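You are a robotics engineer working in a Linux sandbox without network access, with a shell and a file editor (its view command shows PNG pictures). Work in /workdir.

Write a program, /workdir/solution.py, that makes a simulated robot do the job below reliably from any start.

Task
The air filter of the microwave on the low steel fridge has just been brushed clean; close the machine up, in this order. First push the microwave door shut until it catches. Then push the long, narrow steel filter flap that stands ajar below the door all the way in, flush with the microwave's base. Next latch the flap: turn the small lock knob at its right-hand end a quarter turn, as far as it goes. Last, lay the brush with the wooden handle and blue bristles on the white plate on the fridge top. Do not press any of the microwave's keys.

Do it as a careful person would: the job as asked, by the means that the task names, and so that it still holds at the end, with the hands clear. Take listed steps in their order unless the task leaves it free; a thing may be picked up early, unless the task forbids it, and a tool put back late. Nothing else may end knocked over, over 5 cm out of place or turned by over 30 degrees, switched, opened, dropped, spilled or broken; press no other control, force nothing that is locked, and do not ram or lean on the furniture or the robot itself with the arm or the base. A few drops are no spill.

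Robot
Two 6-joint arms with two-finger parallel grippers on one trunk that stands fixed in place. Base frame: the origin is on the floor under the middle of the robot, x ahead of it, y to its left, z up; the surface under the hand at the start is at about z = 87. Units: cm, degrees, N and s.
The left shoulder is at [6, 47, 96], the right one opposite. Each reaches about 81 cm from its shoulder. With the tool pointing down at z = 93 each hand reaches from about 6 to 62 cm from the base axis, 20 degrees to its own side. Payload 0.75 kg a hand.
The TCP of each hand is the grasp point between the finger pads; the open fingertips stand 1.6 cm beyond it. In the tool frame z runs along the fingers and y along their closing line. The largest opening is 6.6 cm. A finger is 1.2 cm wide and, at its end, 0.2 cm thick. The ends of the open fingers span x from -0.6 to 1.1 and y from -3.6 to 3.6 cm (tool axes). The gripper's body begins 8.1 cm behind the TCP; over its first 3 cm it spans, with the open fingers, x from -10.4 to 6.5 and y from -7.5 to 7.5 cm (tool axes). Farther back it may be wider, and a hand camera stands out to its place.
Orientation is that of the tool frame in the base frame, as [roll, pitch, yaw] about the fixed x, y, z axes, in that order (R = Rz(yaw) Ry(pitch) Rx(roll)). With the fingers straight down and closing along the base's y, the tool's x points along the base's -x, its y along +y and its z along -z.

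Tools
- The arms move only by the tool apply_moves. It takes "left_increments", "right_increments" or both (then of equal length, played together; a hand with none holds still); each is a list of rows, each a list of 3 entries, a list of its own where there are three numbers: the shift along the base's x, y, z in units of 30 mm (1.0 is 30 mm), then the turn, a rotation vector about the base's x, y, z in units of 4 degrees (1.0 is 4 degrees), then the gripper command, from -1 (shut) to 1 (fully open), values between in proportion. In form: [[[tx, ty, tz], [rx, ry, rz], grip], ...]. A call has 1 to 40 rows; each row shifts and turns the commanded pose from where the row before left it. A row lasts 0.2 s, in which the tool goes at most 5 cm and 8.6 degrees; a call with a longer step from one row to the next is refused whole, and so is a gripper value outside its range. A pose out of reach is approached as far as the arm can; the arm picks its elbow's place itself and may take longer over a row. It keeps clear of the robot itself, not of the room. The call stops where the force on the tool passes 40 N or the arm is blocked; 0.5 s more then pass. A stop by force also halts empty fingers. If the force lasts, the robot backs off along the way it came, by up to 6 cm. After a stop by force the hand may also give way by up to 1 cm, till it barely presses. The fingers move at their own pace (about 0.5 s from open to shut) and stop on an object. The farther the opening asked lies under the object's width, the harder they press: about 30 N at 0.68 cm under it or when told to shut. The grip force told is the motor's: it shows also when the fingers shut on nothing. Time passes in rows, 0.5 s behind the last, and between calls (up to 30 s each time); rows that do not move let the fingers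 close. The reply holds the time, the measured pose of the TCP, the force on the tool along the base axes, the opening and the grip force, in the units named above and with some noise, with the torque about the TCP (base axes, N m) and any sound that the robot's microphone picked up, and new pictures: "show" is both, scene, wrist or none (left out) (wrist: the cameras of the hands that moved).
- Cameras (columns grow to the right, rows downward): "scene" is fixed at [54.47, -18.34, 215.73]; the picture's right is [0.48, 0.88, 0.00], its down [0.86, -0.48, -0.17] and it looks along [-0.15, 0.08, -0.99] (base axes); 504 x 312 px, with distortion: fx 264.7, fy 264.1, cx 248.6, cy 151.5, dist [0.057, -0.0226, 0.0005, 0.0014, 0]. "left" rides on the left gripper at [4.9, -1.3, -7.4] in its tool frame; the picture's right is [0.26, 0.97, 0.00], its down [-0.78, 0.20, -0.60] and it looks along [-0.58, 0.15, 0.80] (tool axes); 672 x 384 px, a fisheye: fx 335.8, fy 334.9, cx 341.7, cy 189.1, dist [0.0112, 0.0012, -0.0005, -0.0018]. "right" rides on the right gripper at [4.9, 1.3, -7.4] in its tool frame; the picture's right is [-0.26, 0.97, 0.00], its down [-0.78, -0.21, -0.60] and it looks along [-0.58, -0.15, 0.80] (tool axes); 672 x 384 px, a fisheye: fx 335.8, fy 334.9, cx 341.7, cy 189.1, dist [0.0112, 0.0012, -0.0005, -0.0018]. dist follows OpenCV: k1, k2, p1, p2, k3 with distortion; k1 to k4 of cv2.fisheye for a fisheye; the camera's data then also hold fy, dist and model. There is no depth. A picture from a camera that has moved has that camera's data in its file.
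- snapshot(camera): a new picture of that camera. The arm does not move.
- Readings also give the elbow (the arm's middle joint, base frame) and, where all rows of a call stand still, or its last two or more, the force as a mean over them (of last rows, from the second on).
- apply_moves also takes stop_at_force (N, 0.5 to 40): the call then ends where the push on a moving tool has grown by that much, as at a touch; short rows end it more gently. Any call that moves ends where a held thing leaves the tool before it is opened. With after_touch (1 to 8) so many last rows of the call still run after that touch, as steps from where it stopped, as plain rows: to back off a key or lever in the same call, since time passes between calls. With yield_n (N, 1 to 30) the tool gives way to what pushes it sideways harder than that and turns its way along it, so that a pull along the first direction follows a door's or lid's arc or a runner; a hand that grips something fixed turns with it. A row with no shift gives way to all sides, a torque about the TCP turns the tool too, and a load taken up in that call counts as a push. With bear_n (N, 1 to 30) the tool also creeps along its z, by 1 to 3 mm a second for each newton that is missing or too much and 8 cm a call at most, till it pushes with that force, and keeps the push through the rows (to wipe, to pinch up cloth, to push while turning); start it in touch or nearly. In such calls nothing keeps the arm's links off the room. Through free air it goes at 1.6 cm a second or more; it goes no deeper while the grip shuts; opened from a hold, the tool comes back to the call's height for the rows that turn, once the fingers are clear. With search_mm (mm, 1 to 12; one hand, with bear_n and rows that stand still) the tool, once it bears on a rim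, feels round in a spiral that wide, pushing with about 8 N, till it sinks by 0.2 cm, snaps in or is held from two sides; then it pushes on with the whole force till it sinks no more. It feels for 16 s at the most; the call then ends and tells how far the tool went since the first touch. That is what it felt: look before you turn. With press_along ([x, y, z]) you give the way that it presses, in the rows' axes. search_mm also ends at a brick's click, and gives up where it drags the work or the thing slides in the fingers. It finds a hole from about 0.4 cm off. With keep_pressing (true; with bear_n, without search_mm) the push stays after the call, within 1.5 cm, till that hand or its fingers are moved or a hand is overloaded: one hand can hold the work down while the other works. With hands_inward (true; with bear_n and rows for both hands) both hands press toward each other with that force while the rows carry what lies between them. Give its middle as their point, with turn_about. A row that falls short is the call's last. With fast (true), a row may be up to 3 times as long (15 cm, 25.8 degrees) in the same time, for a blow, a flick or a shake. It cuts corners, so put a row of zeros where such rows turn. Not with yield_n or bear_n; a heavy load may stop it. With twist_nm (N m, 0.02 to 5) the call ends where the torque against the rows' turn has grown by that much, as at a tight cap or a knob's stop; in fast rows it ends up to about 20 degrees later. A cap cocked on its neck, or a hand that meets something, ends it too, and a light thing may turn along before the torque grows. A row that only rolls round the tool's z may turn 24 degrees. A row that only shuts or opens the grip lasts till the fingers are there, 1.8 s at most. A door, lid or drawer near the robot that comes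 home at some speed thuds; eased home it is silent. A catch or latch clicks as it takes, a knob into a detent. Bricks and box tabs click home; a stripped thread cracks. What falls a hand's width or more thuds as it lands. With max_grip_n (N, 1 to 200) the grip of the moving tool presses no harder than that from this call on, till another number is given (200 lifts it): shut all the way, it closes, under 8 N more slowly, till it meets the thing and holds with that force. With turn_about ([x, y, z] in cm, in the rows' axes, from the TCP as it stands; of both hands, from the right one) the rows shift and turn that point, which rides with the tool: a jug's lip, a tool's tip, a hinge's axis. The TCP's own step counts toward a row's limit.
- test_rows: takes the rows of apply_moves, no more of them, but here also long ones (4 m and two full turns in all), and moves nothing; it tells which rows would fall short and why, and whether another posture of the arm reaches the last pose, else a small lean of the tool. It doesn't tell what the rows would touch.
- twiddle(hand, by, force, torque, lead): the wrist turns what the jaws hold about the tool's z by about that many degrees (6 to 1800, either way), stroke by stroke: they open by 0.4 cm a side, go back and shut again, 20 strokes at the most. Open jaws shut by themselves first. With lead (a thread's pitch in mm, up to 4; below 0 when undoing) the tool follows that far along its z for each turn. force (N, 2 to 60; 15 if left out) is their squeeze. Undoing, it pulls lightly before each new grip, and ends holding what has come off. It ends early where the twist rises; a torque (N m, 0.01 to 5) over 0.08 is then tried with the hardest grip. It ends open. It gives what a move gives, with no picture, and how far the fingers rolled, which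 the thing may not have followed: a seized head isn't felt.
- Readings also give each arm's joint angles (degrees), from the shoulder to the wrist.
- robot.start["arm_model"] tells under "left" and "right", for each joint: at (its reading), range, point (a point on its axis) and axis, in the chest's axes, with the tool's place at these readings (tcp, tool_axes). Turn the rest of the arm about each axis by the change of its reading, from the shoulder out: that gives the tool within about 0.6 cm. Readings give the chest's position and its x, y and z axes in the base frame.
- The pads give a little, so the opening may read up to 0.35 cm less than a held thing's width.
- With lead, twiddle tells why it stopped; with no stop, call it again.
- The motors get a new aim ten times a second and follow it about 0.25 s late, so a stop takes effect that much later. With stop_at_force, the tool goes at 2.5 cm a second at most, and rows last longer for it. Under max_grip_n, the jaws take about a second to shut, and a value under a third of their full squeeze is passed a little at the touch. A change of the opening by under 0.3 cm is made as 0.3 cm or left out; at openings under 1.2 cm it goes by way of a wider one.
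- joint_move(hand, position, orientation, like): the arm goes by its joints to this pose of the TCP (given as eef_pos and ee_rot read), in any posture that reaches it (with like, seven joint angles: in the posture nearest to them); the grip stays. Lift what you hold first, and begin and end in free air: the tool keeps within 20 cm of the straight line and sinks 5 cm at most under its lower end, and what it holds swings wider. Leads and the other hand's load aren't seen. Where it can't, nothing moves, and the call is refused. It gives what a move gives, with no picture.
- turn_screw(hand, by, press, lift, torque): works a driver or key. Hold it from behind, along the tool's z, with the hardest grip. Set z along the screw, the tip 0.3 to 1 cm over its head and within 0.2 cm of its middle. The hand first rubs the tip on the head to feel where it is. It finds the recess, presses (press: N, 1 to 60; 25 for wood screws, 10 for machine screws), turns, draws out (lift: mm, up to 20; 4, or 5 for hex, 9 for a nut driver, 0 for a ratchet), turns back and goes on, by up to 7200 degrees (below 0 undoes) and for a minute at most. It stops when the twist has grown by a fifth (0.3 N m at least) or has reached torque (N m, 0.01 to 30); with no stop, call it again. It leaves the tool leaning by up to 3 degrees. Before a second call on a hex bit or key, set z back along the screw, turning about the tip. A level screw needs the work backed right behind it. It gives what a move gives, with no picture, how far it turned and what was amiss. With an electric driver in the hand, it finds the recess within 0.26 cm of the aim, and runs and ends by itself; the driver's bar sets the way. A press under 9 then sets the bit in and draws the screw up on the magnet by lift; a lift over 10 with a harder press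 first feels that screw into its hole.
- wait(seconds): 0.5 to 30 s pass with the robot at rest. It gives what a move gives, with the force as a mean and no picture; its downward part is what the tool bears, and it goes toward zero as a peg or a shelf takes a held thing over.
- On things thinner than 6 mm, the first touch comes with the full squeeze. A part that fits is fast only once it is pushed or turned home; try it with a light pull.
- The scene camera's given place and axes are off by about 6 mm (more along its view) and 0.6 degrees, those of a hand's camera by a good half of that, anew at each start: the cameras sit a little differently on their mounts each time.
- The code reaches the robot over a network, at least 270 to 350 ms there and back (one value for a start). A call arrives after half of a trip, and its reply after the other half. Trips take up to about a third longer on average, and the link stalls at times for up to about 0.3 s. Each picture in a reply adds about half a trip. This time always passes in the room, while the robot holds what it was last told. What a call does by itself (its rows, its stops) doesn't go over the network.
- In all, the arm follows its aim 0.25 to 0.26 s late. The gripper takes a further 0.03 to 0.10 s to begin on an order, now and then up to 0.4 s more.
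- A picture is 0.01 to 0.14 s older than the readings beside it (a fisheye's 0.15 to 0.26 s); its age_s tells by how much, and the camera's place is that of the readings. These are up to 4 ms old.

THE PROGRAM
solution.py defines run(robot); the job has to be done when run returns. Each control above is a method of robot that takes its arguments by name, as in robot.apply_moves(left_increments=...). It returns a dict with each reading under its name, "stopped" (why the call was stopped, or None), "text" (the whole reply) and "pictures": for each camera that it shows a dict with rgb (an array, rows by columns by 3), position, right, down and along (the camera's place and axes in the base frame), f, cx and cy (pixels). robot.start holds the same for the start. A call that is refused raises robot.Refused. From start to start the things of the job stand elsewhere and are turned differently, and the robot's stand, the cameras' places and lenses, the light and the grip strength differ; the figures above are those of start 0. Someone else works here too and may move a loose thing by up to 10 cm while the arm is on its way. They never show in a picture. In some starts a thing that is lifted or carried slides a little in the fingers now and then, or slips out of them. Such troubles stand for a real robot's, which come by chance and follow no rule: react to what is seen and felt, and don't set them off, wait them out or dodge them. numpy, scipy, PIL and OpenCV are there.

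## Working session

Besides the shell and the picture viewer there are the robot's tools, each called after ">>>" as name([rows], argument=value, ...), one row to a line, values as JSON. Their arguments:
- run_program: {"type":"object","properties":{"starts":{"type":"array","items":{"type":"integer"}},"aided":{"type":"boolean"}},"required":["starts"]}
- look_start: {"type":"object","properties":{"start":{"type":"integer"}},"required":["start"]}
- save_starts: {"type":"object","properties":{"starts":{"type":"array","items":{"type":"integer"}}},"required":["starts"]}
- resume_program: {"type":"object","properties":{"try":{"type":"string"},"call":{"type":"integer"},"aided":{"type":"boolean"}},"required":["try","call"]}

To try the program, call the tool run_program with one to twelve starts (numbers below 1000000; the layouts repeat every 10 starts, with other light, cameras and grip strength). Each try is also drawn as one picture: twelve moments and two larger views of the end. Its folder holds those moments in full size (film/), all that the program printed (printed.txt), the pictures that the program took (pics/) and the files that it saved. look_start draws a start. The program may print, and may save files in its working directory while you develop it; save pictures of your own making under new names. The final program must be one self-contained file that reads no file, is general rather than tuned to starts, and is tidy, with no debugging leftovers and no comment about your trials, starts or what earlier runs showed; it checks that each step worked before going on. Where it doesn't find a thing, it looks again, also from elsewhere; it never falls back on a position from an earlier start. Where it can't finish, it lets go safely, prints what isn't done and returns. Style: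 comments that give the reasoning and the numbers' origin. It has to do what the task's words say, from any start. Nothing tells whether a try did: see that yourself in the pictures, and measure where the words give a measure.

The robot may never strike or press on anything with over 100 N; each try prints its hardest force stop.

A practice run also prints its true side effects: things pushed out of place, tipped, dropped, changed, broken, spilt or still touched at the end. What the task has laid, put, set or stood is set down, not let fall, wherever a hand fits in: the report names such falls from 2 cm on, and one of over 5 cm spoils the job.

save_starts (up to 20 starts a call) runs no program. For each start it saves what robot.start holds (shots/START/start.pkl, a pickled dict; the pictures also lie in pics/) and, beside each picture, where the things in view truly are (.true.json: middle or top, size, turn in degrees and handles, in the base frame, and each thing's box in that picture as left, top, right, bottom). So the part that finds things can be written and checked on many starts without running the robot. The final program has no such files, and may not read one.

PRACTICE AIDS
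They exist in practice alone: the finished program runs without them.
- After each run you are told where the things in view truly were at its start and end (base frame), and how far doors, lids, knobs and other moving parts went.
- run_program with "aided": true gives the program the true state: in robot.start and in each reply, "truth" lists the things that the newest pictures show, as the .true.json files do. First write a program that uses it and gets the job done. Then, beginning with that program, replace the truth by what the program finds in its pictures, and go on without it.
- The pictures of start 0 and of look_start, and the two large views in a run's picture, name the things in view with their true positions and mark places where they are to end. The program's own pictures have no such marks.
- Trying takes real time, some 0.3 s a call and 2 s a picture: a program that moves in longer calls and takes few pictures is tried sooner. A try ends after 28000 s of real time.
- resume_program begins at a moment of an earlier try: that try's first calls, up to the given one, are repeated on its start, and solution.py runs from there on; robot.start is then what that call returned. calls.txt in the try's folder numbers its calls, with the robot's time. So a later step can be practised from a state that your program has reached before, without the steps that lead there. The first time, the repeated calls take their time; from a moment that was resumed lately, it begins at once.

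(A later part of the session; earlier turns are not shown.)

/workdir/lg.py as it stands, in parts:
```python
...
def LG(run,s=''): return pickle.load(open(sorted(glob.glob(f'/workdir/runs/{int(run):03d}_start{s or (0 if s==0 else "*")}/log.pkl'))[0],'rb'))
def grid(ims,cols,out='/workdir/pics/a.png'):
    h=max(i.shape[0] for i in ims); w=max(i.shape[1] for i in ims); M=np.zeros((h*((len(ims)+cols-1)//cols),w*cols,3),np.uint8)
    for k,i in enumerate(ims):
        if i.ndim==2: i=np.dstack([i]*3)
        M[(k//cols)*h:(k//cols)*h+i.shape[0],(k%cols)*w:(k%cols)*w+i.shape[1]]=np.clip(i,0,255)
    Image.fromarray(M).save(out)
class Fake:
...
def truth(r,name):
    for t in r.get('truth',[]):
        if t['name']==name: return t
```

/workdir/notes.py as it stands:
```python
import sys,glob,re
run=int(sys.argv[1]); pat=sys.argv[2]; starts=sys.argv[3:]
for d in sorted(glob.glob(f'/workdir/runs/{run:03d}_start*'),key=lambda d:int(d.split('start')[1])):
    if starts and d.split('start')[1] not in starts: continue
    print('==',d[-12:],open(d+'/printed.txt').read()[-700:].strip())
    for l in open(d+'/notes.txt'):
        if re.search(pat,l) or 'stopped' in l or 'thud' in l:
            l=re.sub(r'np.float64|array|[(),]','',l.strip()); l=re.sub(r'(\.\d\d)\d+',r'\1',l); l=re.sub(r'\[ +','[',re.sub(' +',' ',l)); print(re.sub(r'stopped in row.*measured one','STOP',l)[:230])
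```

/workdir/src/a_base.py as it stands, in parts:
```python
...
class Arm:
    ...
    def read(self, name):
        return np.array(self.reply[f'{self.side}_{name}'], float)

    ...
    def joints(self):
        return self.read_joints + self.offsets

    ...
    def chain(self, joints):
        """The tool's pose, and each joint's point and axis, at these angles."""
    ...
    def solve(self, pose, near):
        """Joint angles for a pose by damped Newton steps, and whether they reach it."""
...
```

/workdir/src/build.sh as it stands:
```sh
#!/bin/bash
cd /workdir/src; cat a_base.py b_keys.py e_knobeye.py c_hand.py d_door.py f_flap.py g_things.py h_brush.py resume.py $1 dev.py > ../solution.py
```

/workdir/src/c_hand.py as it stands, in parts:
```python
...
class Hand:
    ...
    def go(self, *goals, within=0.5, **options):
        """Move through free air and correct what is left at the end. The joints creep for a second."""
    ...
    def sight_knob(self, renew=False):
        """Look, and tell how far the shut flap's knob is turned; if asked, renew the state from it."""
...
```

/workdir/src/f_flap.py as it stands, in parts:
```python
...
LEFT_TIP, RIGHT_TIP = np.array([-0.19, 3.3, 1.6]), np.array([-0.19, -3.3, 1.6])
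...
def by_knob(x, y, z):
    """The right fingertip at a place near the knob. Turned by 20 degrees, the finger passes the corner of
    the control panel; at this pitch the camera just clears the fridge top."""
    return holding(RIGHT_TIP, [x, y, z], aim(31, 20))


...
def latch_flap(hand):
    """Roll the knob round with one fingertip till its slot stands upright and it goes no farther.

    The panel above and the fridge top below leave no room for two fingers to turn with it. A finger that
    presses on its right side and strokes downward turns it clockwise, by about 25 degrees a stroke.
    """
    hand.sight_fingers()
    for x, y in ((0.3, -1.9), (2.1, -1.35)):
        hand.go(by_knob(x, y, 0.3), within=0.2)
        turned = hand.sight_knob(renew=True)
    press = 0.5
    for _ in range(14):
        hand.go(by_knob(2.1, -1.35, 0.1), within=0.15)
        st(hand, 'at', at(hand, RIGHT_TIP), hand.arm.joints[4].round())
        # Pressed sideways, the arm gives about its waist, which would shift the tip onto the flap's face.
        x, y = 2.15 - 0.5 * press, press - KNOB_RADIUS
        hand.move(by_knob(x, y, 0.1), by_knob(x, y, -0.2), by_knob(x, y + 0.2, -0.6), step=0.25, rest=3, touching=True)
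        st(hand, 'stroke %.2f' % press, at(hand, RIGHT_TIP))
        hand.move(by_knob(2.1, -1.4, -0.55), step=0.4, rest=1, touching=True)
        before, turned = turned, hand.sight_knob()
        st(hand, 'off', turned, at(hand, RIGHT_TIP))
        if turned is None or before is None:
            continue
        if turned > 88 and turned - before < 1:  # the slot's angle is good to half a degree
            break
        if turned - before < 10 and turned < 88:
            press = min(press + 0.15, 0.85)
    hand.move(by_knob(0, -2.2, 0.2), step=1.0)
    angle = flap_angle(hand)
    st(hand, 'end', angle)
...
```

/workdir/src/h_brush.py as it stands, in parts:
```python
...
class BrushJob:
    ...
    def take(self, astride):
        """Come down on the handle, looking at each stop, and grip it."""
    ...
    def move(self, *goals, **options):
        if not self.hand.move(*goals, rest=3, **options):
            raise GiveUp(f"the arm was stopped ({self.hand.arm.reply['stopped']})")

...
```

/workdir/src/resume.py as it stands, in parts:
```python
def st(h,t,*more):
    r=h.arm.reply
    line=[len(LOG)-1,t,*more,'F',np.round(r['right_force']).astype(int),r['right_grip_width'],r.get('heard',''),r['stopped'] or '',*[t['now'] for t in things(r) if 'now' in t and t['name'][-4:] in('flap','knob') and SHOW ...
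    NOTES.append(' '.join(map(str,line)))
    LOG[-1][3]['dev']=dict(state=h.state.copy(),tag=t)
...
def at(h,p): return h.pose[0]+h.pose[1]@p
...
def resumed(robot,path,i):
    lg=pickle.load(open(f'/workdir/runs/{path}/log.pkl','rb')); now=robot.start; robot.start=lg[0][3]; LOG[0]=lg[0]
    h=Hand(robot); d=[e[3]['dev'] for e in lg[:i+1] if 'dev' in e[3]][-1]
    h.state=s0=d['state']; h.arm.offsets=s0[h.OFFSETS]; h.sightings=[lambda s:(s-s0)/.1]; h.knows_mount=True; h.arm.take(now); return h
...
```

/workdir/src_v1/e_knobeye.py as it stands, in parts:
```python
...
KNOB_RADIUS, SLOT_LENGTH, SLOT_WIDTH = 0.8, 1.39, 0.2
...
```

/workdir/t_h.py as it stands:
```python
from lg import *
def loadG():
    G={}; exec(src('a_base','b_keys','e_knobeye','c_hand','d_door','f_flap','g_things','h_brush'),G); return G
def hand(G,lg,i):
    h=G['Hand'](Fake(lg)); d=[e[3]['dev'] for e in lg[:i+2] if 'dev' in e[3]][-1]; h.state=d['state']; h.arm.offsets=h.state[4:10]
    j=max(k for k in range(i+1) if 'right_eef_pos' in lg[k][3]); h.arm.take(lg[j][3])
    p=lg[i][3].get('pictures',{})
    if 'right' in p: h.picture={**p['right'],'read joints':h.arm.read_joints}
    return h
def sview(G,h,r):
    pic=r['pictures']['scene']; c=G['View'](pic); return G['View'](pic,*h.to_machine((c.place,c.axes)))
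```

>>> run_program(starts=[1,3,5,9], aided=true)

```text
start 1: the program ran to its end; ended at 201 s after 117 calls; force stops 0; side effects: none; picture: runs/014_start1/film.png
truly, at the start (base frame, cm): microwave door middle [42.5, 20.7, 107.2], turned to 20.0 degrees (shut 0.0, open 105.0); air filter flap middle [44.8, 15.0, 88.6], turned to 15.0 degrees (shut 0.0, open 60.0); filter lock knob middle [37.8, -9.1, 88.7], turned to 90.0 degrees (shut 0.0, open 90.0); pastry brush middle [41.9, -25.0, 87.6], turned -55.0 degrees; side plate middle [65.2, -28.3, 88.0], turned 81.0 degrees; number two key middle [49.0, -9.7, 113.1], slid to -0.0 (shut 0.0, open 0.2); number four key middle [49.0, -9.7, 109.6], slid to -0.0 (shut 0.0, open 0.2); number six key middle [49.0, -9.7, 106.1], slid to -0.0 (shut 0.0, open 0.2); number eight key middle [49.0, -9.7, 102.5], slid to -0.0 (shut 0.0, open 0.2); number zero key middle [49.0, -9.7, 99.0], slid to -0.0 (shut 0.0, open 0.2); number nine key middle [49.0, -7.4, 99.0], slid to -0.0 (shut 0.0, open 0.2); ten more seconds key middle [49.0, -8.6, 96.2], slid to -0.0 (shut 0.0, open 0.2)
truly, at the end (base frame, cm): microwave door middle [49.9, 19.4, 107.2], turned to 0.0 degrees (shut 0.0, open 105.0); pastry brush middle [63.9, -28.5, 89.4], turned 19.0 degrees; side plate middle [65.3, -28.3, 88.0], turned 81.0 degrees; defrost key middle [49.0, -5.2, 113.8], slid to -0.0 (shut 0.0, open 0.2); full power key middle [49.0, -5.2, 107.7], slid to -0.0 (shut 0.0, open 0.2); wing dish middle [64.2, 18.4, 95.7], turned -90.0 degrees; chicken wing flat middle [67.8, 19.6, 96.5], turned -70.0 degrees
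truly, parts that move: microwave door turns from 0 (shut) to 105 (open) degrees: 20 at the start, 0 to 20 on the way, 0 at the end; air filter flap turns from 0 (shut) to 60 (open) degrees: 15 at the start, -0 to 15 on the way, 0 at the end; filter lock knob turns from 0 (shut) to 90 (open) degrees: 90 at the start, -0 to 90 on the way, -0 at the end; number two key slides from 0 (shut) to 2 (open) mm: -0 at the start, -0 to -0 on the way, -0 at the end; number four key slides from 0 (shut) to 2 (open) mm: -0 at the start, -0 to -0 on the way, -0 at the end; number six key slides from 0 (shut) to 2 (open) mm: -0 at the start, -0 to -0 on the way, -0 at the end; number eight key slides from 0 (shut) to 2 (open) mm: -0 at the start, -0 to -0 on the way, -0 at the end; number zero key slides from 0 (shut) to 2 (open) mm: -0 at the start, -0 to -0 on the way, -0 at the end
Once more: the arm was stopped (stopped in row 6 (right hand): the held thing left the tool; the commanded pose is now the measured one).

start 3: the program ran to its end; ended at 149 s after 86 calls; force stops 0; side effects: none; picture: runs/014_start3/film.png
truly, at the start (base frame, cm): microwave door middle [37.5, 20.7, 107.2], turned to 20.0 degrees (shut 0.0, open 105.0); air filter flap middle [39.8, 15.0, 88.6], turned to 15.0 degrees (shut 0.0, open 60.0); filter lock knob middle [32.8, -9.1, 88.7], turned to 90.0 degrees (shut 0.0, open 90.0); pastry brush middle [40.4, -25.9, 87.6], turned -150.0 degrees; side plate middle [65.5, -26.0, 88.0], turned 3.0 degrees; defrost key middle [44.0, -5.2, 113.8], slid to -0.0 (shut 0.0, open 0.2); half power key middle [44.0, -5.2, 111.8], slid to -0.0 (shut 0.0, open 0.2); medium power key middle [44.0, -5.2, 109.7], slid to -0.0 (shut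 0.0, open 0.2); full power key middle [44.0, -5.2, 107.7], slid to -0.0 (shut 0.0, open 0.2)
truly, at the end (base frame, cm): microwave door middle [44.9, 19.4, 107.2], turned to 0.0 degrees (shut 0.0, open 105.0); pastry brush middle [66.6, -26.0, 89.5], turned -158.0 degrees; side plate middle [65.5, -26.0, 88.0], turned 3.0 degrees; full power key middle [44.0, -5.2, 107.7], slid to -0.0 (shut 0.0, open 0.2); chicken drumette middle [59.3, 18.6, 96.6], turned 115.0 degrees; wing dish middle [59.2, 18.4, 95.7], turned -90.0 degrees; chicken wing flat middle [60.3, 12.1, 96.4], turned -166.0 degrees
truly, parts that move: microwave door turns from 0 (shut) to 105 (open) degrees: 20 at the start, -0 to 20 on the way, 0 at the end; air filter flap turns from 0 (shut) to 60 (open) degrees: 15 at the start, -0 to 15 on the way, 0 at the end; filter lock knob turns from 0 (shut) to 90 (open) degrees: 90 at the start, -0 to 90 on the way, -0 at the end; defrost key slides from 0 (shut) to 2 (open) mm: -0 at the start, -0 to -0 on the way, -0 at the end; half power key slides from 0 (shut) to 2 (open) mm: -0 at the start, -0 to -0 on the way, -0 at the end; medium power key slides from 0 (shut) to 2 (open) mm: -0 at the start, -0 to -0 on the way, -0 at the end; full power key slides from 0 (shut) to 2 (open) mm: -0 at the start, -0 to -0 on the way, -0 at the end; number two key slides from 0 (shut) to 2 (open) mm: -0 at the start, -0 to -0 on the way, -0 at the end

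start 5: the program ran to its end; ended at 232 s after 136 calls; force stops 0; side effects: none; picture: runs/014_start5/film.png
truly, at the start (base frame, cm): microwave door middle [47.5, 20.7, 107.2], turned to 20.0 degrees (shut 0.0, open 105.0); air filter flap middle [49.8, 15.0, 88.6], turned to 15.0 degrees (shut 0.0, open 60.0); filter lock knob middle [42.8, -9.1, 88.7], turned to 90.0 degrees (shut 0.0, open 90.0); pastry brush middle [53.6, -33.1, 87.6], turned 117.0 degrees; side plate middle [76.4, -34.0, 88.0], turned 179.0 degrees; number two key middle [54.0, -9.7, 113.1], slid to -0.0 (shut 0.0, open 0.2); number four key middle [54.0, -9.7, 109.6], slid to -0.0 (shut 0.0, open 0.2); number one key middle [54.0, -7.4, 113.1], slid to -0.0 (shut 0.0, open 0.2); number three key middle [54.0, -7.4, 109.6], slid to -0.0 (shut 0.0, open 0.2); number six key middle [54.0, -9.7, 106.1], slid to -0.0 (shut 0.0, open 0.2); number five key middle [54.0, -7.4, 106.1], slid to -0.0 (shut 0.0, open 0.2); number eight key middle [54.0, -9.7, 102.5], slid to -0.0 (shut 0.0, open 0.2); number seven key middle [54.0, -7.4, 102.5], slid to -0.0 (shut 0.0, open 0.2); number zero key middle [54.0, -9.7, 99.0], slid to -0.0 (shut 0.0, open 0.2); number nine key middle [54.0, -7.4, 99.0], slid to -0.0 (shut 0.0, open 0.2); ten more seconds key middle [54.0, -8.6, 96.2], slid to -0.0 (shut 0.0, open 0.2)
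truly, at the end (base frame, cm): microwave door middle [54.9, 19.4, 107.2], turned to 0.0 degrees (shut 0.0, open 105.0); filter lock knob middle [56.1, -11.0, 88.6], turned to -0.0 degrees (shut 0.0, open 90.0); pastry brush middle [74.7, -34.6, 89.2], turned -169.0 degrees; side plate middle [76.4, -34.0, 88.0], turned 179.0 degrees; chicken wing flat middle [65.9, 16.8, 96.3], turned -66.0 degrees; wing dish middle [69.2, 18.4, 95.7], turned -90.0 degrees; chicken wing flat middle [70.3, 12.1, 96.4], turned -166.0 degrees
truly, parts that move: microwave door turns from 0 (shut) to 105 (open) degrees: 20 at the start, 0 to 20 on the way, 0 at the end; air filter flap turns from 0 (shut) to 60 (open) degrees: 15 at the start, -0 to 15 on the way, 0 at the end; filter lock knob turns from 0 (shut) to 90 (open) degrees: 90 at the start, -0 to 90 on the way, -0 at the end; number two key slides from 0 (shut) to 2 (open) mm: -0 at the start, -0 to -0 on the way, -0 at the end; number four key slides from 0 (shut) to 2 (open) mm: -0 at the start, -0 to -0 on the way, -0 at the end; number one key slides from 0 (shut) to 2 (open) mm: -0 at the start, -0 to -0 on the way, -0 at the end; number three key slides from 0 (shut) to 2 (open) mm: -0 at the start, -0 to -0 on the way, -0 at the end; number six key slides from 0 (shut) to 2 (open) mm: -0 at the start, -0 to -0 on the way, -0 at the end

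start 9: the program ran to its end; ended at 204 s after 116 calls; force stops 0; side effects: none; picture: runs/014_start9/film.png
truly, at the start (base frame, cm): microwave door middle [37.5, 20.7, 107.2], turned to 20.0 degrees (shut 0.0, open 105.0); air filter flap middle [39.8, 15.0, 88.6], turned to 15.0 degrees (shut 0.0, open 60.0); filter lock knob middle [32.8, -9.1, 88.7], turned to 90.0 degrees (shut 0.0, open 90.0); pastry brush middle [33.5, -17.8, 87.6], turned -66.0 degrees; side plate middle [61.2, -33.9, 88.0], turned -74.0 degrees; defrost key middle [44.0, -5.2, 113.8], slid to -0.0 (shut 0.0, open 0.2); half power key middle [44.0, -5.2, 111.8], slid to -0.0 (shut 0.0, open 0.2); medium power key middle [44.0, -5.2, 109.7], slid to -0.0 (shut 0.0, open 0.2); chicken drumette middle [55.2, 23.4, 96.4], turned 33.0 degrees
truly, at the end (base frame, cm): microwave door middle [44.9, 19.4, 107.2], turned to 0.0 degrees (shut 0.0, open 105.0); pastry brush middle [59.6, -34.4, 89.3], turned 15.0 degrees; side plate middle [61.2, -33.9, 88.0], turned -74.0 degrees; half power key middle [44.0, -5.2, 111.8], slid to -0.0 (shut 0.0, open 0.2); medium power key middle [44.0, -5.2, 109.7], slid to -0.0 (shut 0.0, open 0.2); full power key middle [44.0, -5.2, 107.7], slid to -0.0 (shut 0.0, open 0.2); chicken drumette middle [55.2, 23.4, 96.4], turned 33.0 degrees; chicken drumette middle [59.3, 18.6, 96.6], turned 115.0 degrees; wing dish middle [59.2, 18.4, 95.7], turned -90.0 degrees; chicken wing flat middle [62.8, 19.6, 96.5], turned -70.0 degrees
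truly, parts that move: microwave door turns from 0 (shut) to 105 (open) degrees: 20 at the start, -0 to 20 on the way, 0 at the end; air filter flap turns from 0 (shut) to 60 (open) degrees: 15 at the start, 0 to 15 on the way, 0.1 at the end; filter lock knob turns from 0 (shut) to 90 (open) degrees: 90 at the start, -0 to 90 on the way, -0 at the end; defrost key slides from 0 (shut) to 2 (open) mm: -0 at the start, -0 to -0 on the way, -0 at the end; half power key slides from 0 (shut) to 2 (open) mm: -0 at the start, -0 to -0 on the way, -0 at the end; medium power key slides from 0 (shut) to 2 (open) mm: -0 at the start, -0 to -0 on the way, -0 at the end; number two key slides from 0 (shut) to 2 (open) mm: -0 at the start, -0 to -0 on the way, -0 at the end; number four key slides from 0 (shut) to 2 (open) mm: -0 at the start, -0 to -0 on the way, -0 at the end
Once more: the arm was stopped (stopped in row 6 (right hand): the held thing left the tool; the commanded pose is now the measured one).
```

```bash
cd /workdir; python3 notes.py 14 'stroke|end|flap|hold|shut|held|survey' 1 9; python3 notes.py 14 'stroke|end|flap|hold|held' 3 5
```

```text
== s/014_start1 Once more: the arm was stopped (stopped in row 6 (right hand): the held thing left the tool; the commanded pose is now the measured one).
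27 flap -0.24 F [6 12 -5] 6.61 0.0 90.0
33 stroke 0.50 [2.23 -0.67 -0.69] F [-6 -12 5] 6.61 -0.0 48.7
40 stroke 0.50 [2.28 -0.88 -0.22] F [-6 -13 6] 6.61 -0.0 19.9
44 stroke 0.50 [1.95 -0.61 0.32] F [-21 -22 14] 6.61 -0.0 15.8
48 stroke 0.65 [1.95 -0.6 0.37] F [-17 -20 12] 6.61 -0.0 12.7
52 stroke 0.65 [2.01 -0.67 0.21] F [-20 -21 13] 6.61 -0.0 -0.0
57 end -0.14 F [8 10 -6] 6.61 0.0 -0.0
60 survey [-6.88 -14.05 -1.68] [16.63 -17.35 -1.68] ['plate' 0.86 'brush' 0.98] [-7. -14.1 -1.1] -55.0 0 [16.3 -17.4 -0.7] 81.0 0 F [-9 -9 -11] 6.61
61 hold 60 0 0 F [-9 -9 -11] 6.61
74 shut 33.1 F [7 8 0] 1.87
80 survey [-6.25 -12.82 -1.68] [16.6 -17.24 -1.68] ['plate' 0.87 'brush' 0.98] [-6.3 -12.9 -1.1] -62.0 0 [16.3 -17.4 -0.7] 81.0 0 F [-1 0 -8] 6.57
81 hold 60 0 0 F [-1 0 -8] 6.57
94 shut 33.4 F [10 11 0] 1.89
96 held [-6.06 -12.82 2.82] [-5.96 -12.84 2.78] ['fit' [0.1 0.1 -0. 0. 1. 0.2] 0.93] [-6.5 -12.9 3.3] -62.0 0 F [0 -1 -8] 1.89
99 held [8.21 -16. 2.79] [8.48 -16.06 2.77] ['fit' [0.3 -0. -0. -0. 1.3 -0.3] 0.94] [7.7 -16.2 3.3] -8.0 2 F [-12 -6 0] 1.89
102 held [15.67 -17.44 2.55] [15.79 -17.4 2.51] ['fit' [0.1 -0. -0. 0. 0.1 -0.1] 0.94] [14.9 -17.8 3. ] 19.0 2 F [-17 -4 -2] 1.89
116 survey [14.93 -17.4 0.16] [16.72 -17.24 -1.68] ['plate' 0.71 'brush' 0.96] [15. -17.6 0.7] 19.0 1 [16.4 -17.4 -0.7] 81.0 0 F [2 0 -7] 6.59
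== s/014_start9 Once more: the arm was stopped (stopped in row 6 (right hand): the held thing left the tool; the commanded pose is now the measured one).
25 flap -0.14 F [4 11 -6] 6.61 0.0 90.0
31 stroke 0.50 [2.12 -0.59 -0.7 ] F [-9 -20 4] 6.61 -0.0 43.9
36 stroke 0.50 [2.18 -0.84 -0.37] F [-9 -15 5] 6.61 -0.0 10.5
40 stroke 0.50 [2.23 -0.83 -0. ] F [-13 -19 10] 6.61 -0.0 -0.0
47 stroke 0.50 [2.46 -0.74 -0.56] F [-6 -14 4] 6.61 0.1 -0.0
52 end -0.09 F [7 10 -7] 6.61 0.1 -0.0
55 survey [-10.43 -6.92 -1.68] [17.55 -23.11 -1.68] ['plate' 0.88 'brush' 0.99] [-10.5 -6.9 -1.1] -65.0 0 [17.3 -23. -0.7] -74.0 0 F [-8 -9 -10] 6.61
56 hold 60 0 0 F [-8 -9 -10] 6.61
69 shut 32.9 F [3 7 1] 1.85
75 survey [-11.39 -6.13 -1.68] [17.5 -23.09 -1.68] ['plate' 0.88 'brush' 0.99] [-11.4 -6.2 -1.1] -65.0 0 [17.3 -23. -0.7] -74.0 0 F [1 3 -7] 6.55
76 hold 60 0 0 F [1 3 -7] 6.55
90 shut 32.8 F [0 2 0] 1.84
92 held [-11.43 -5.64 2.78] [-11.28 -5.9 2.71] ['fit' [0.3 0. -0.1 0. 1. 0.2] 0.93] [-11.6 -5.9 3.2] -65.0 1 F [0 0 -8] 1.84
95 held [-7.67 -15.4 3.22] [-7.52 -15.44 3.17] ['fit' [0.1 0.1 -0.1 0. -0.1 -0.9] 0.94] [-8. -15.5 3.7] -47.0 1 F [6 9 -2] 1.84
98 held [9.37 -20.64 2.69] [9.5 -20.71 2.65] ['fit' [0.1 -0.1 -0. 0. 0.3 0. ] 0.95] [8.9 -20.8 3.1] -5.0 1 F [-12 -5 -1] 1.82
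101 held [16.45 -23.2 2.64] [16.74 -23.12 2.63] ['fit' [0.3 0. -0. -0. 1.4 0.5] 0.92] [15.8 -23.4 3. ] 14.0 1 F [-16 -4 -2] 1.82
115 survey [15.52 -23.3 0.09] [17.58 -23.03 -1.68] ['plate' 0.77 'brush' 0.95] [15.7 -23.5 0.6] 15.0 2 [17.3 -23. -0.7] -74.0 0 F [-7 -10 -11] 6.61
== s/014_start3 
23 flap 0.10 F [5 11 -5] 6.6 0.0 90.0
30 stroke 0.50 [2.05 -0.6 -0.7 ] F [-10 -16 7] 6.6 -0.0 59.9
35 stroke 0.50 [2.13 -0.67 -0.66] F [-6 -14 5] 6.6 0.0 11.2
39 stroke 0.50 [2.45 -0.85 -0.34] F [-8 -15 5] 6.6 0.0 -0.0
43 stroke 0.50 [2.28 -0.84 -0. ] F [-12 -18 10] 6.6 -0.0 -0.0
48 end -0.09 F [8 9 -7] 6.6 0.0 -0.0
52 hold 60 180 0 F [-7 -9 -10] 6.6
66 held [-3.28 -14.84 2.93] [-3.29 -14.73 2.91] ['fit' [-0.1 -0.1 -0. -0. -0.2 1.9] 0.96] [-3.4 -14.9 3.4] -148.0 1 F [2 0 -10] 1.81
69 held [13.4 -14.66 2.34] [13.47 -14.62 2.27] ['fit' [-0.1 -0. -0.1 0. 0.1 0.7] 0.97] [13.2 -14.9 2.7] -155.0 0 F [-12 -5 0] 1.81
72 held [22.98 -14.86 2.51] [22.97 -14.85 2.48] ['fit' [0. -0. -0. 0. 0.2 0.2] 0.97] [22.7 -15.2 2.9] -158.0 1 F [-22 -5 -3] 1.81
== s/014_start5 
25 flap -0.04 F [9 14 -7] 6.6 0.0 90.0
34 stroke 0.50 [2.07 -0.65 -0.65] F [-10 -14 6] 6.6 0.0 61.6
39 stroke 0.50 [2.51 -0.84 0.21] F [-14 -19 9] 6.6 -0.0 54.4
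44 stroke 0.50 [2.54 -0.72 0.56] F [-14 -17 9] 6.6 -0.0 45.3
51 stroke 0.65 [2.29 -0.77 0.34] F [-13 -17 8] 6.6 -0.0 43.4
55 stroke 0.80 [2.36 -0.76 0.37] F [-14 -19 10] 6.6 -0.0 42.2
59 stroke 0.85 [2.42 -0.78 0.38] F [-14 -21 8] 6.6 -0.0 39.0
64 stroke 0.85 [2.42 -0.73 0.44] F [-16 -21 10] 6.6 -0.0 28.8
68 stroke 0.85 [2.05 -0.64 0.41] F [-19 -22 11] 6.6 -0.0 23.5
74 stroke 0.85 [2.49 -0.77 0.4 ] F [-15 -21 8] 6.6 -0.0 22.7
80 stroke 0.85 [2.27 -0.8 0.16] F [-14 -20 9] 6.6 -0.0 20.9
84 stroke 0.85 [2.3 -0.7 0.37] F [-19 -24 10] 6.6 -0.0 10.0
88 stroke 0.85 [1.97 -0.63 0.39] F [-18 -20 12] 6.6 -0.0 6.4
93 stroke 0.85 [2.09 -0.64 0.44] F [-22 -21 13] 6.6 -0.0 -0.0
98 end -0.14 F [12 11 -7] 6.6 0.0 -0.0
102 hold 45 180 0 F [-14 -12 -14] 6.6
116 held [0.5 -22.72 2.22] [0.6 -22.93 1.97] ['fit' [-0.2 0. -0.3 0. -0.2 0.2] 0.97] [-0.1 -22.4 2.6] 117.0 1 F [1 1 -9] 1.79
119 held [14.3 -23.01 3.07] [14.3 -23. 3.07] ['fit' [-0. -0. -0. 0. -0. 0.1] 0.97] [13.3 -23. 3.7] 164.0 2 F [-21 -8 -1] 1.79
122 held [21.92 -23.39 2.6 ] [21.91 -23.42 2.59] ['fit' [0. 0. -0. -0. -0. 0.] 0.96] [20.9 -23.7 3.3] -169.0 1 F [-29 -4 -3] 1.77
```

```bash
cd /workdir; cat > t_K.py <<'E'
from t_h import *
G=loadG(); rows=[]
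for run,s in ((13,0),(14,1),(14,3),(14,5),(14,9)):
    lg=LG(run,s); arm=G['Arm'](Fake(lg),'right'); cmd=None
    for i,e in enumerate(lg[1:],1):
        inc=e[2].get('right_increments')
        if not inc: continue
        if cmd is None: cmd=arm.pose
        for t,r,g in inc: cmd=(cmd[0]+3*np.array(t),G['from_rotvec'](4*np.array(r))@cmd[1])
        arm.take(e[3])
        if e[3]['stopped']: break
        qc,_=arm.solve(cmd,arm.joints); (p,R),pts,ax=arm.chain(arm.joints); F=arm.read('force'); M=arm.read('torque')
        tau=-(np.cross(ax,p-pts)@F/100+ax@M)
        if 'latch' in e[0] or 'flap' in e[0] or i>50: rows.append((run*100+s,*(qc-arm.joints),*tau))
A=np.array(rows)
for j in range(6):
    ks=[]
    for r in np.unique(A[:,0]):
        a=A[A[:,0]==r]; k=np.polyfit(a[:,1+j],a[:,7+j],1); ks.append('%.2f(%.2f,%.2f)'%(k[0],k[1],np.std(np.polyval(k,a[:,1+j])-a[:,7+j])))
    print(j,*ks,'lead range',np.percentile(A[:,1+j],[2,15,85,98]))
E
python3 t_K.py; python3 notes.py 14 ' at |stroke|off' 5 | head -24
```

```text
0 1.34(-0.70,1.24) 1.25(-0.21,1.20) 1.11(-0.28,1.20) 2.46(-0.39,1.35) 1.69(0.01,1.37) lead range [-0.55 -0.21  0.51  1.03]
1 1.54(-0.37,1.64) 2.17(-0.60,1.26) 1.81(-0.15,1.70) 2.27(-0.35,1.68) 1.88(-0.53,1.13) lead range [-1.74 -1.38  1.13  1.6 ]
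2 3.66(3.98,2.41) 2.49(2.91,2.12) 3.64(2.82,2.09) 2.65(3.31,2.61) 3.06(3.21,2.03) lead range [-2.46 -1.96 -0.48 -0.02]
3 -0.01(-0.08,0.61) 0.02(-0.10,0.63) -0.07(-0.15,0.59) 0.04(-0.13,0.61) 0.09(-0.27,0.72) lead range [-2.2  -0.98  2.28  3.21]
4 0.11(0.05,1.90) 0.31(-0.27,1.36) -0.16(-0.31,1.76) -0.10(-0.12,1.75) 0.54(-0.49,1.57) lead range [-1.39 -0.13  0.88  1.29]
5 0.01(-0.00,0.07) 0.02(-0.01,0.07) 0.01(-0.02,0.06) 0.02(-0.00,0.09) 0.01(0.01,0.06) lead range [-2.93 -2.06  1.03  2.44]
== s/014_start5 
33 at [2.11 -1.36 0.03] 22.0 F [9 10 -5] 6.6 0.0 90.0
34 stroke 0.50 [2.07 -0.65 -0.65] F [-10 -14 6] 6.6 0.0 61.6
36 off 28.81 [1.92 -1.32 -0.72] F [10 13 -7] 6.6 0.0 61.6
38 at [2.15 -1.4 0.18] 22.0 F [0 1 -6] 6.6 0.0 61.6
39 stroke 0.50 [2.51 -0.84 0.21] F [-14 -19 9] 6.6 -0.0 54.4
41 off 41.43 [2.1 -1.28 -0.68] F [9 10 -10] 6.6 0.0 49.3
43 at [2.09 -1.35 -0.02] 22.0 F [2 4 -9] 6.6 0.0 49.3
44 stroke 0.50 [2.54 -0.72 0.56] F [-14 -17 9] 6.6 -0.0 45.3
46 off 46.71 [2.27 -1.33 -0.3 ] F [11 13 -8] 6.6 0.0 43.6
50 at [2.01 -1.3 0.02] 22.0 F [4 6 0] 6.6 0.0 43.6
51 stroke 0.65 [2.29 -0.77 0.34] F [-13 -17 8] 6.6 -0.0 43.4
53 off 48.12 [2.1 -1.37 -0.4 ] F [10 14 -8] 6.6 0.0 42.2
54 at [2.03 -1.47 -0. ] 23.0 F [7 8 -10] 6.6 0.0 42.2
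55 stroke 0.80 [2.36 -0.76 0.37] F [-14 -19 10] 6.6 -0.0 42.2
57 off 51.37 [2.14 -1.23 -0.42] F [11 13 -8] 6.6 0.0 39.0
58 at [2.07 -1.3 0.06] 22.0 F [6 8 -9] 6.6 0.0 39.0
59 stroke 0.85 [2.42 -0.78 0.38] F [-14 -21 8] 6.6 -0.0 39.0
61 off 54.48 [2.2 -1.3 -0.39] F [10 12 -8] 6.6 0.0 35.9
63 at [2.07 -1.38 0.2 ] 23.0 F [8 7 -9] 6.6 0.0 35.9
64 stroke 0.85 [2.42 -0.73 0.44] F [-16 -21 10] 6.6 -0.0 28.8
66 off 66.86 [2.08 -1.21 -0.47] F [10 12 -9] 6.6 0.0 23.4
67 at [2.19 -1.26 0.1 ] 23.0 F [0 0 -8] 6.6 0.0 23.4
68 stroke 0.85 [2.05 -0.64 0.41] F [-19 -22 11] 6.6 -0.0 23.5
```

```bash
cd /workdir; cat > t_K.py <<'E'
from t_h import *
G=loadG(); rows=[]
for run,s in ((13,0),(13,2),(14,1),(14,3),(14,5),(14,9)):
    lg=LG(run,s); arm=G['Arm'](Fake(lg),'right'); cmd=None
    for i,e in enumerate(lg[1:],1):
        inc=e[2].get('right_increments')
        if not inc: continue
        if cmd is None: cmd=arm.pose
        for t,r,g in inc: cmd=(cmd[0]+3*np.array(t),G['from_rotvec'](4*np.array(r))@cmd[1])
        arm.take(e[3])
        if e[3]['stopped']: break
        qc,_=arm.solve(cmd,arm.joints); (p,R),pts,ax=arm.chain(arm.joints); F=arm.read('force'); M=arm.read('torque')
        tau=-(np.cross(ax,p-pts)@F/100+ax@M)
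        if 'latch' in e[0] and 'flap_angle' not in e[0] and 'look' not in e[0]: rows.append((run*100+s,*(qc-arm.joints),*tau,*arm.joints,i))
A=np.array(rows); ims=[]
for j in range(6):
    ks=[]; im=np.full((300,300,3),255,np.uint8)
    for n,r in enumerate(np.unique(A[:,0])):
        a=A[A[:,0]==r][2:]; k=np.polyfit(a[:,1+j],a[:,7+j],1); ks.append('%.2f(%.2f)'%(k[0],np.std(np.polyval(k,a[:,1+j])-a[:,7+j])))
        for x,y in zip(a[:,1+j]-a[:,1+j].mean(),a[:,7+j]-a[:,7+j].mean()): cv2.circle(im,(int(150+x*70),int(150-y*(15 if j<3 else 60))),2,[(255,0,0),(0,160,0),(0,0,255),(0,0,0),(200,0,200),(0,180,180)][n],-1)
    ims.append(im); print(j,*ks,'tau range',np.percentile(A[:,7+j],[2,15,85,98]))
for r in np.unique(A[:,0]): print(r,A[A[:,0]==r][5,13:19])
grid(ims,3)
E
python3 t_K.py
```

```text
0 5.85(0.71) 4.14(0.79) 4.13(0.67) 4.06(0.95) 3.82(0.78) 4.44(0.85) tau range [-2.24 -1.8   2.46  3.81]
1 2.21(0.68) 2.65(0.90) 2.79(0.60) 2.59(0.95) 2.96(0.78) 2.28(0.80) tau range [-5.28 -4.45  2.5   5.11]
2 5.02(1.02) 4.30(1.39) 4.57(1.29) 4.85(0.71) 4.37(1.40) 5.03(0.97) tau range [-4.37 -3.64  2.22  3.8 ]
3 0.73(0.59) 0.17(0.53) 0.29(0.55) -0.25(0.70) 0.26(0.46) 0.52(0.63) tau range [-1.2  -0.83  0.45  0.69]
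4 0.92(1.24) 0.06(1.06) 1.82(1.14) 0.25(1.24) 1.23(1.23) 1.34(1.23) tau range [-2.39 -1.69  1.14  1.44]
5 -0.02(0.08) 0.01(0.09) 0.02(0.09) 0.01(0.07) 0.02(0.10) -0.04(0.07) tau range [-0.23 -0.11  0.07  0.11]
1300.0 [  54.98   24.03  112.05 -101.73   33.64  127.57]
1302.0 [  48.79   26.32  105.71 -101.76   26.92  122.84]
1401.0 [  51.03   26.52  106.66 -105.25   25.49  123.56]
1403.0 [  54.74   23.76  113.8  -106.36   32.5   133.21]
1405.0 [  46.31   31.68   97.2  -104.4    21.68  115.32]
1409.0 [  57.12   23.8   112.52 -107.32   31.65  126.94]
```

View /workdir/pics/a.png

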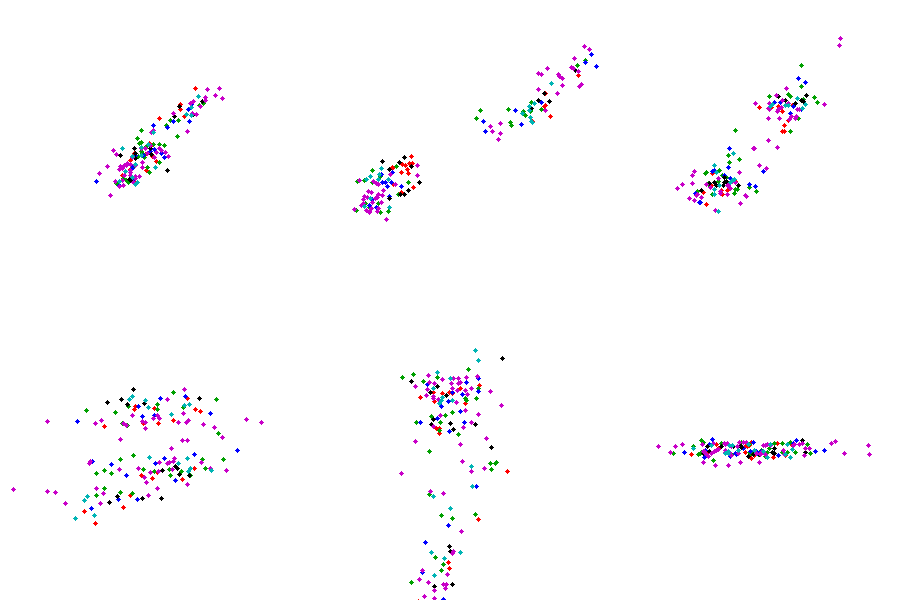

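```bash
cd /workdir; cat >> t_K.py <<'E'
lg=LG(14,5)
for a in A[A[:,0]==1405][4:34]: print(int(a[-1]),lg[int(a[-1])][3].get('dev',{}).get('tag','')[:6].ljust(6),a[1:7],a[7:13],a[13:19].round(1))
E
python3 t_K.py | tail -30
```

```text
32        [ 0.22  0.8  -0.88  1.78  0.3  -1.55] [ 0.33  2.83  2.39  0.29 -0.75 -0.04] [  46.5   31.7   97.1 -102.7   21.8  113.5]
33 at     [ 0.01 -0.93 -1.04  2.09  0.44 -1.87] [-0.84 -2.21  1.84  0.19  0.53 -0.1 ] [  46.3   31.7   97.2 -104.4   21.7  115.3]
34 stroke [ 0.68  1.06 -2.26  2.27  0.74 -2.37] [ 2.66  2.58 -2.44 -0.52 -1.41 -0.04] [  47.2   33.4   95.6 -102.9   22.9  114.8]
35        [-0.14 -0.93 -1.36  3.53  0.61 -3.17] [-1.89 -2.92  2.38  0.35  0.97 -0.07] [  46.4   32.3   97.8 -107.6   21.7  118.5]
37        [-0.02 -1.38 -2.23  3.24  0.81 -3.  ] [-0.84 -5.86 -4.09 -0.5   1.15  0.07] [  46.3   32.1   97.5 -104.8   21.8  115.7]
38 at     [ 0.3  -1.25 -2.22  2.88  0.89 -2.7 ] [-0.02 -3.53 -2.13 -0.37  0.4  -0.05] [  46.3   31.6   97.1 -103.5   21.8  114.5]
39 stroke [ 0.97  1.08 -2.    2.07  0.19 -1.81] [ 3.42  3.83 -3.2  -0.61 -2.07  0.05] [  47.    33.    95.  -102.2   23.6  113.8]
40        [-0.09 -1.63 -1.01  2.7   0.25 -2.55] [-1.08 -3.95  1.38  0.34  0.85  0.08] [  46.5   32.7   97.1 -106.2   22.1  117.3]
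42        [-0.08 -1.62 -1.29  2.46  0.34 -2.35] [-0.93 -5.35 -1.75 -0.13  0.83  0.08] [  46.5   32.    97.1 -103.4   21.9  114.4]
43 at     [-0.08 -1.71 -1.2   1.29  0.42 -1.26] [-1.01 -4.77 -1.95 -0.38  0.78 -0.12] [  46.4   31.8   97.  -102.9   21.8  113.9]
44 stroke [ 1.01  1.09 -2.05  2.09  0.64 -2.2 ] [ 2.57  3.67 -3.02 -0.71 -1.74 -0.08] [  46.9   32.6   95.2 -103.6   23.   115.3]
45        [ 0.14 -1.6  -1.02  2.56  0.71 -2.32] [-1.7  -4.05  1.99  0.29  1.05 -0.07] [  46.1   32.3   97.2 -107.4   21.6  118.2]
47        [ 0.47 -1.6  -1.86  2.47  0.99 -2.21] [ 0.31 -5.08 -3.5  -0.49  0.53  0.03] [  46.1   31.6   96.9 -104.8   21.7  115.4]
48        [ 0.61  0.11 -1.16  2.92  1.11 -2.58] [-0.24  0.36  2.38  0.27  0.13 -0.09] [  46.3   31.6   97.5 -104.5   21.8  115.3]
49        [ 0.39  0.22 -1.75  2.15  0.88 -1.84] [ 1.48 -0.53 -3.71 -0.53 -0.41  0.05] [  46.6   31.6   96.8 -103.2   22.1  114.1]
50 at     [ 0.14  0.25 -1.17  3.06  0.73 -2.65] [-0.85  0.55  2.01  0.21  0.03 -0.11] [  46.4   31.6   97.4 -105.    21.5  115.8]
51 stroke [ 1.07  1.38 -2.47  2.69  0.61 -2.68] [ 3.13  3.01 -3.27 -0.73 -1.78 -0.06] [  47.2   32.6   95.3 -102.2   23.6  114.2]
52        [-0.04 -1.49 -0.98  2.09  0.28 -1.93] [-1.81 -3.48  2.09  0.29  1.08 -0.08] [  46.5   32.4   97.1 -105.1   22.5  116.4]
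54 at     [ 0.03 -1.49 -1.38  2.69  0.34 -2.71] [-0.71 -5.12 -0.65  0.    0.81  0.07] [  46.5   31.7   97.2 -103.2   22.3  114.5]
55 stroke [ 1.13  1.3  -2.41  2.25  0.14 -2.62] [ 3.5   4.19 -3.03 -0.81 -2.22 -0.13] [  47.3   32.8   95.1 -101.9   23.8  114.1]
56        [-0.03 -1.56 -0.97  2.2   0.47 -1.8 ] [-2.13 -3.28  2.55  0.36  1.13 -0.1 ] [  46.4   32.4   97.1 -105.9   21.8  116.5]
58 at     [ 0.06 -1.45 -1.38  2.62  0.83 -2.3 ] [-1.16 -4.74 -0.66 -0.01  0.87  0.03] [  46.4   31.6   97.2 -103.8   21.5  114.3]
59 stroke [ 1.34  1.4  -2.29  1.38  0.53 -1.18] [ 4.27  3.19 -3.94 -0.8  -2.3   0.  ] [  47.1   32.7   94.9 -101.    23.5  113. ]
60        [ 0.13 -1.44 -0.83  1.37  0.74 -1.23] [-1.58 -4.23  1.48  0.27  1.08 -0.  ] [  46.3   32.3   96.9 -105.1   21.6  116.4]
62        [ 0.5  -1.69 -1.16  3.18  1.16 -3.09] [ 0.14 -4.33 -0.12  0.04  0.92  0.04] [  46.2   31.9   97.  -104.5   21.5  115.6]
63 at     [ 0.41 -1.58 -1.05  1.73  0.98 -1.39] [-0.32 -4.71 -0.55  0.01  1.17  0.06] [  46.5   31.5   97.  -102.5   22.   113.2]
64 stroke [ 1.39  1.27 -2.19  2.13  0.51 -2.29] [ 3.63  4.29 -3.72 -0.91 -2.35 -0.11] [  47.2   32.7   95.1 -102.5   23.7  114.9]
65        [ 0.06 -1.64 -0.87  2.28  0.69 -2.12] [-1.29 -4.38  1.31  0.36  0.94  0.1 ] [  46.4   32.4   97.2 -106.8   21.8  118.1]
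67 at     [ 0.1  -1.73 -1.71  2.39  0.89 -2.39] [-0.3  -4.9  -3.3  -0.38  0.97  0.08] [  46.4   31.8   96.9 -104.4   21.9  115.7]
68 stroke [ 0.93  1.31 -2.12  0.94  0.21 -1.9 ] [ 3.29  4.88 -3.91 -1.04 -2.49 -0.24] [  47.6   32.5   95.3 -100.8   24.   113.7]
```

```bash
cd /workdir; python3 - <<'E'
s=open('src/f_flap.py').read()
a=s.index("    for x, y in ((0.3, -1.9)"); b=s.index("        if turned is None or before is None")
s=s[:a]+'''    beside = by_knob(2.1, -1.65, 0.7)
    for pose in (by_knob(0.3, -1.9, 0.5), beside):
        hand.go(pose, within=0.25)
        turned = hand.sight_knob(renew=True)
    press = 0.5
    for _ in range(14):
        # Arrive going the stroke's way, so that the joints' play is taken up before the touch.
        hand.go(by_knob(2.15, -1.15, 0.15), within=0.15)
        st(hand, 'at', at(hand, RIGHT_TIP), hand.arm.joints[4].round())
        # Pressed sideways, the arm gives about its waist, which would shift the tip onto the flap's face.
        x, y = 2.15 - 0.5 * press, press - KNOB_RADIUS
        hand.move(by_knob(x, y, -0.05), by_knob(x, y + 0.2, -0.6), step=0.25, rest=3, touching=True)
        st(hand, 'stroke %.2f' % press, at(hand, RIGHT_TIP))
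        hand.move(by_knob(2.1, -1.4, -0.5), beside, step=0.5, rest=2)
        before, turned = turned, hand.sight_knob()
        st(hand, 'off', turned, at(hand, RIGHT_TIP))
'''+s[b:]
open('src/f_flap.py','w').write(s)
E
cat > src/x8.py <<'E'


def run(robot):
    h=resumed(robot,'014_start5',25); latch_flap(h)
E
src/build.sh x8.py; sed -n 24,28p runs/014_start5/calls.txt | cut -c1-150
```

```text
24 45.1 s apply_moves
25 46.1 s apply_moves
26 48.4 s apply_moves
27 49.6 s apply_moves
28 50.6 s apply_moves
```

>>> resume_program(try="014_start5", call=25, aided=true)

```text
start 5: the program ran to its end; ended at 94 s after 32 calls; force stops 0; side effects: none; picture: runs/015_start5/film.png
truly, at the start (base frame, cm): microwave door middle [47.5, 20.7, 107.2], turned to 20.0 degrees (shut 0.0, open 105.0); air filter flap middle [49.8, 15.0, 88.6], turned to 15.0 degrees (shut 0.0, open 60.0); filter lock knob middle [42.8, -9.1, 88.7], turned to 90.0 degrees (shut 0.0, open 90.0); pastry brush middle [53.6, -33.1, 87.6], turned 117.0 degrees; side plate middle [76.4, -34.0, 88.0], turned 179.0 degrees; number two key middle [54.0, -9.7, 113.1], slid to -0.0 (shut 0.0, open 0.2); number four key middle [54.0, -9.7, 109.6], slid to -0.0 (shut 0.0, open 0.2); number one key middle [54.0, -7.4, 113.1], slid to -0.0 (shut 0.0, open 0.2); number three key middle [54.0, -7.4, 109.6], slid to -0.0 (shut 0.0, open 0.2); number six key middle [54.0, -9.7, 106.1], slid to -0.0 (shut 0.0, open 0.2); number five key middle [54.0, -7.4, 106.1], slid to -0.0 (shut 0.0, open 0.2); number eight key middle [54.0, -9.7, 102.5], slid to -0.0 (shut 0.0, open 0.2); number seven key middle [54.0, -7.4, 102.5], slid to -0.0 (shut 0.0, open 0.2); number zero key middle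 [54.0, -9.7, 99.0], slid to -0.0 (shut 0.0, open 0.2); number nine key middle [54.0, -7.4, 99.0], slid to -0.0 (shut 0.0, open 0.2); ten more seconds key middle [54.0, -8.6, 96.2], slid to -0.0 (shut 0.0, open 0.2)
truly, at the end (base frame, cm): microwave door middle [54.9, 19.4, 107.2], turned to 0.0 degrees (shut 0.0, open 105.0); air filter flap middle [56.6, 14.2, 88.6], turned to 0.0 degrees (shut 0.0, open 60.0); filter lock knob middle [56.1, -11.0, 88.6], turned to -0.0 degrees (shut 0.0, open 90.0); pastry brush middle [53.6, -33.1, 87.6], turned 117.0 degrees; side plate middle [76.4, -34.0, 88.0], turned 179.0 degrees; ten more seconds key middle [54.0, -8.6, 96.2], slid to -0.0 (shut 0.0, open 0.2); number zero key middle [54.0, -9.7, 99.0], slid to -0.0 (shut 0.0, open 0.2); double portion key middle [54.0, -5.2, 96.2], slid to -0.0 (shut 0.0, open 0.2); number nine key middle [54.0, -7.4, 99.0], slid to -0.0 (shut 0.0, open 0.2); start key middle [54.0, -5.2, 98.8], slid to -0.0 (shut 0.0, open 0.2); number eight key middle [54.0, -9.7, 102.5], slid to -0.0 (shut 0.0, open 0.2); number seven key middle [54.0, -7.4, 102.5], slid to -0.0 (shut 0.0, open 0.2); stop key middle [54.0, -5.2, 102.1], slid to -0.0 (shut 0.0, open 0.2); number six key middle [54.0, -9.7, 106.1], slid to -0.0 (shut 0.0, open 0.2); time key middle [54.0, -5.2, 104.9], slid to -0.0 (shut 0.0, open 0.2); number five key middle [54.0, -7.4, 106.1], slid to -0.0 (shut 0.0, open 0.2)
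truly, parts that move: microwave door turns from 0 (shut) to 105 (open) degrees: 20 at the start, 0 to 20 on the way, 0 at the end; air filter flap turns from 0 (shut) to 60 (open) degrees: 15 at the start, -0 to 15 on the way, 0 at the end; filter lock knob turns from 0 (shut) to 90 (open) degrees: 90 at the start, -0 to 90 on the way, -0 at the end; number two key slides from 0 (shut) to 2 (open) mm: -0 at the start, -0 to -0 on the way, -0 at the end; number four key slides from 0 (shut) to 2 (open) mm: -0 at the start, -0 to -0 on the way, -0 at the end; number one key slides from 0 (shut) to 2 (open) mm: -0 at the start, -0 to -0 on the way, -0 at the end; number three key slides from 0 (shut) to 2 (open) mm: -0 at the start, -0 to -0 on the way, -0 at the end; number six key slides from 0 (shut) to 2 (open) mm: -0 at the start, -0 to -0 on the way, -0 at the end
```

```bash
cd /workdir; python3 notes.py 15 '.'
```

```text
== s/015_start5 
7 at [2.09 -1.09 0.18] 22.0 F [4 1 3] 6.6 0.0 90.0
8 stroke 0.50 [2.04 -0.71 -0.68] F [-10 -12 6] 6.6 -0.0 61.7
10 off 28.41 [2.04 -1.71 -0.03] F [10 12 -9] 6.6 0.0 61.7
13 at [2.17 -1.04 0.26] 22.0 F [-10 -9 4] 6.6 0.0 61.7
14 stroke 0.50 [2.35 -0.78 -0.64] F [-9 -14 6] 6.6 0.1 22.4
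16 off 68.86 [2.07 -1.59 0.04] F [10 12 -10] 6.6 0.0 21.4
20 at [2.13 -1.23 0.01] 22.0 F [-2 -1 -5] 6.6 0.0 21.4
21 stroke 0.50 [2.32 -0.84 -0.49] F [-10 -14 5] 6.6 0.0 -0.0
23 off 90.13 [2.03 -1.59 0.08] F [11 12 -8] 6.6 0.0 -0.0
26 at [2.11 -1.11 0.22] 22.0 F [-13 -10 5] 6.6 0.0 -0.0
27 stroke 0.50 [2.36 -0.89 -0.32] F [-10 -15 6] 6.6 0.0 -0.0
29 off 90.15 [1.98 -1.66 -0.02] F [10 12 -10] 6.6 0.0 -0.0
32 end -0.19 F [12 11 -8] 6.6 0.0 -0.0
```

```bash
cd /workdir; python3 - <<'E'
from lg import *
for run,s in ((13,0),(13,2),(14,1),(14,3),(14,5),(14,9),(11,4),(11,6)):
    lg=LG(run,s); out=[]
    for i,e in enumerate(lg):
        if 'shut_door' in e[0]:
            d=truth(e[3],'microwave door'); out.append('%s/%d%s'%(d and d['now'],e[3]['left_force'][0],'/'+e[3]['heard'] if e[3].get('heard') else ''))
    print(s,*out); print('     heard:',[(i,e[0][-22:],e[3]['heard']) for i,e in enumerate(lg) if e[3].get('heard') and 'shut_door' not in e[0]], lg[-1][3].get('left_eef_pos'))
E
```

```text
0 20.0/0 9.6/-6 8.0/-7 6.4/-8 5.0/-7 3.4/-7 0.0/-9/click 0.0/0
     heard: [] None
2 20.0/0 9.6/-8 8.3/-8 6.9/-9 5.2/-10 3.6/-9 0.0/-9/click 0.0/0
     heard: [] None
1 20.0/1 8.9/-9 7.5/-10 6.2/-10 4.6/-9 2.8/-11 0.0/-10/click 0.0/0
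     heard: [] None
3 20.0/0 6.7/-6 5.4/-7 4.0/-8 -0.0/-8/click 0.0/0
     heard: [] None
5 20.0/0 6.4/-10 5.0/-11 3.4/-11 0.0/-12/click 0.0/-10
     heard: [] None
9 20.0/0 5.2/-6 3.9/-8 -0.0/-8/click 0.0/0
     heard: [] None
4 20.0/0 13.0/-8 11.8/-9 10.2/-7 8.8/-9 7.0/-9 5.5/-10 3.8/-10 0.0/-10/click 0.0/0
     heard: [] [26.16, 28.07, 117.51]
6 20.0/1 6.9/-8 5.5/-9 3.9/-9 0.0/-9/click 0.0/-1
     heard: [] [29.14, 21.99, 116.84]
```

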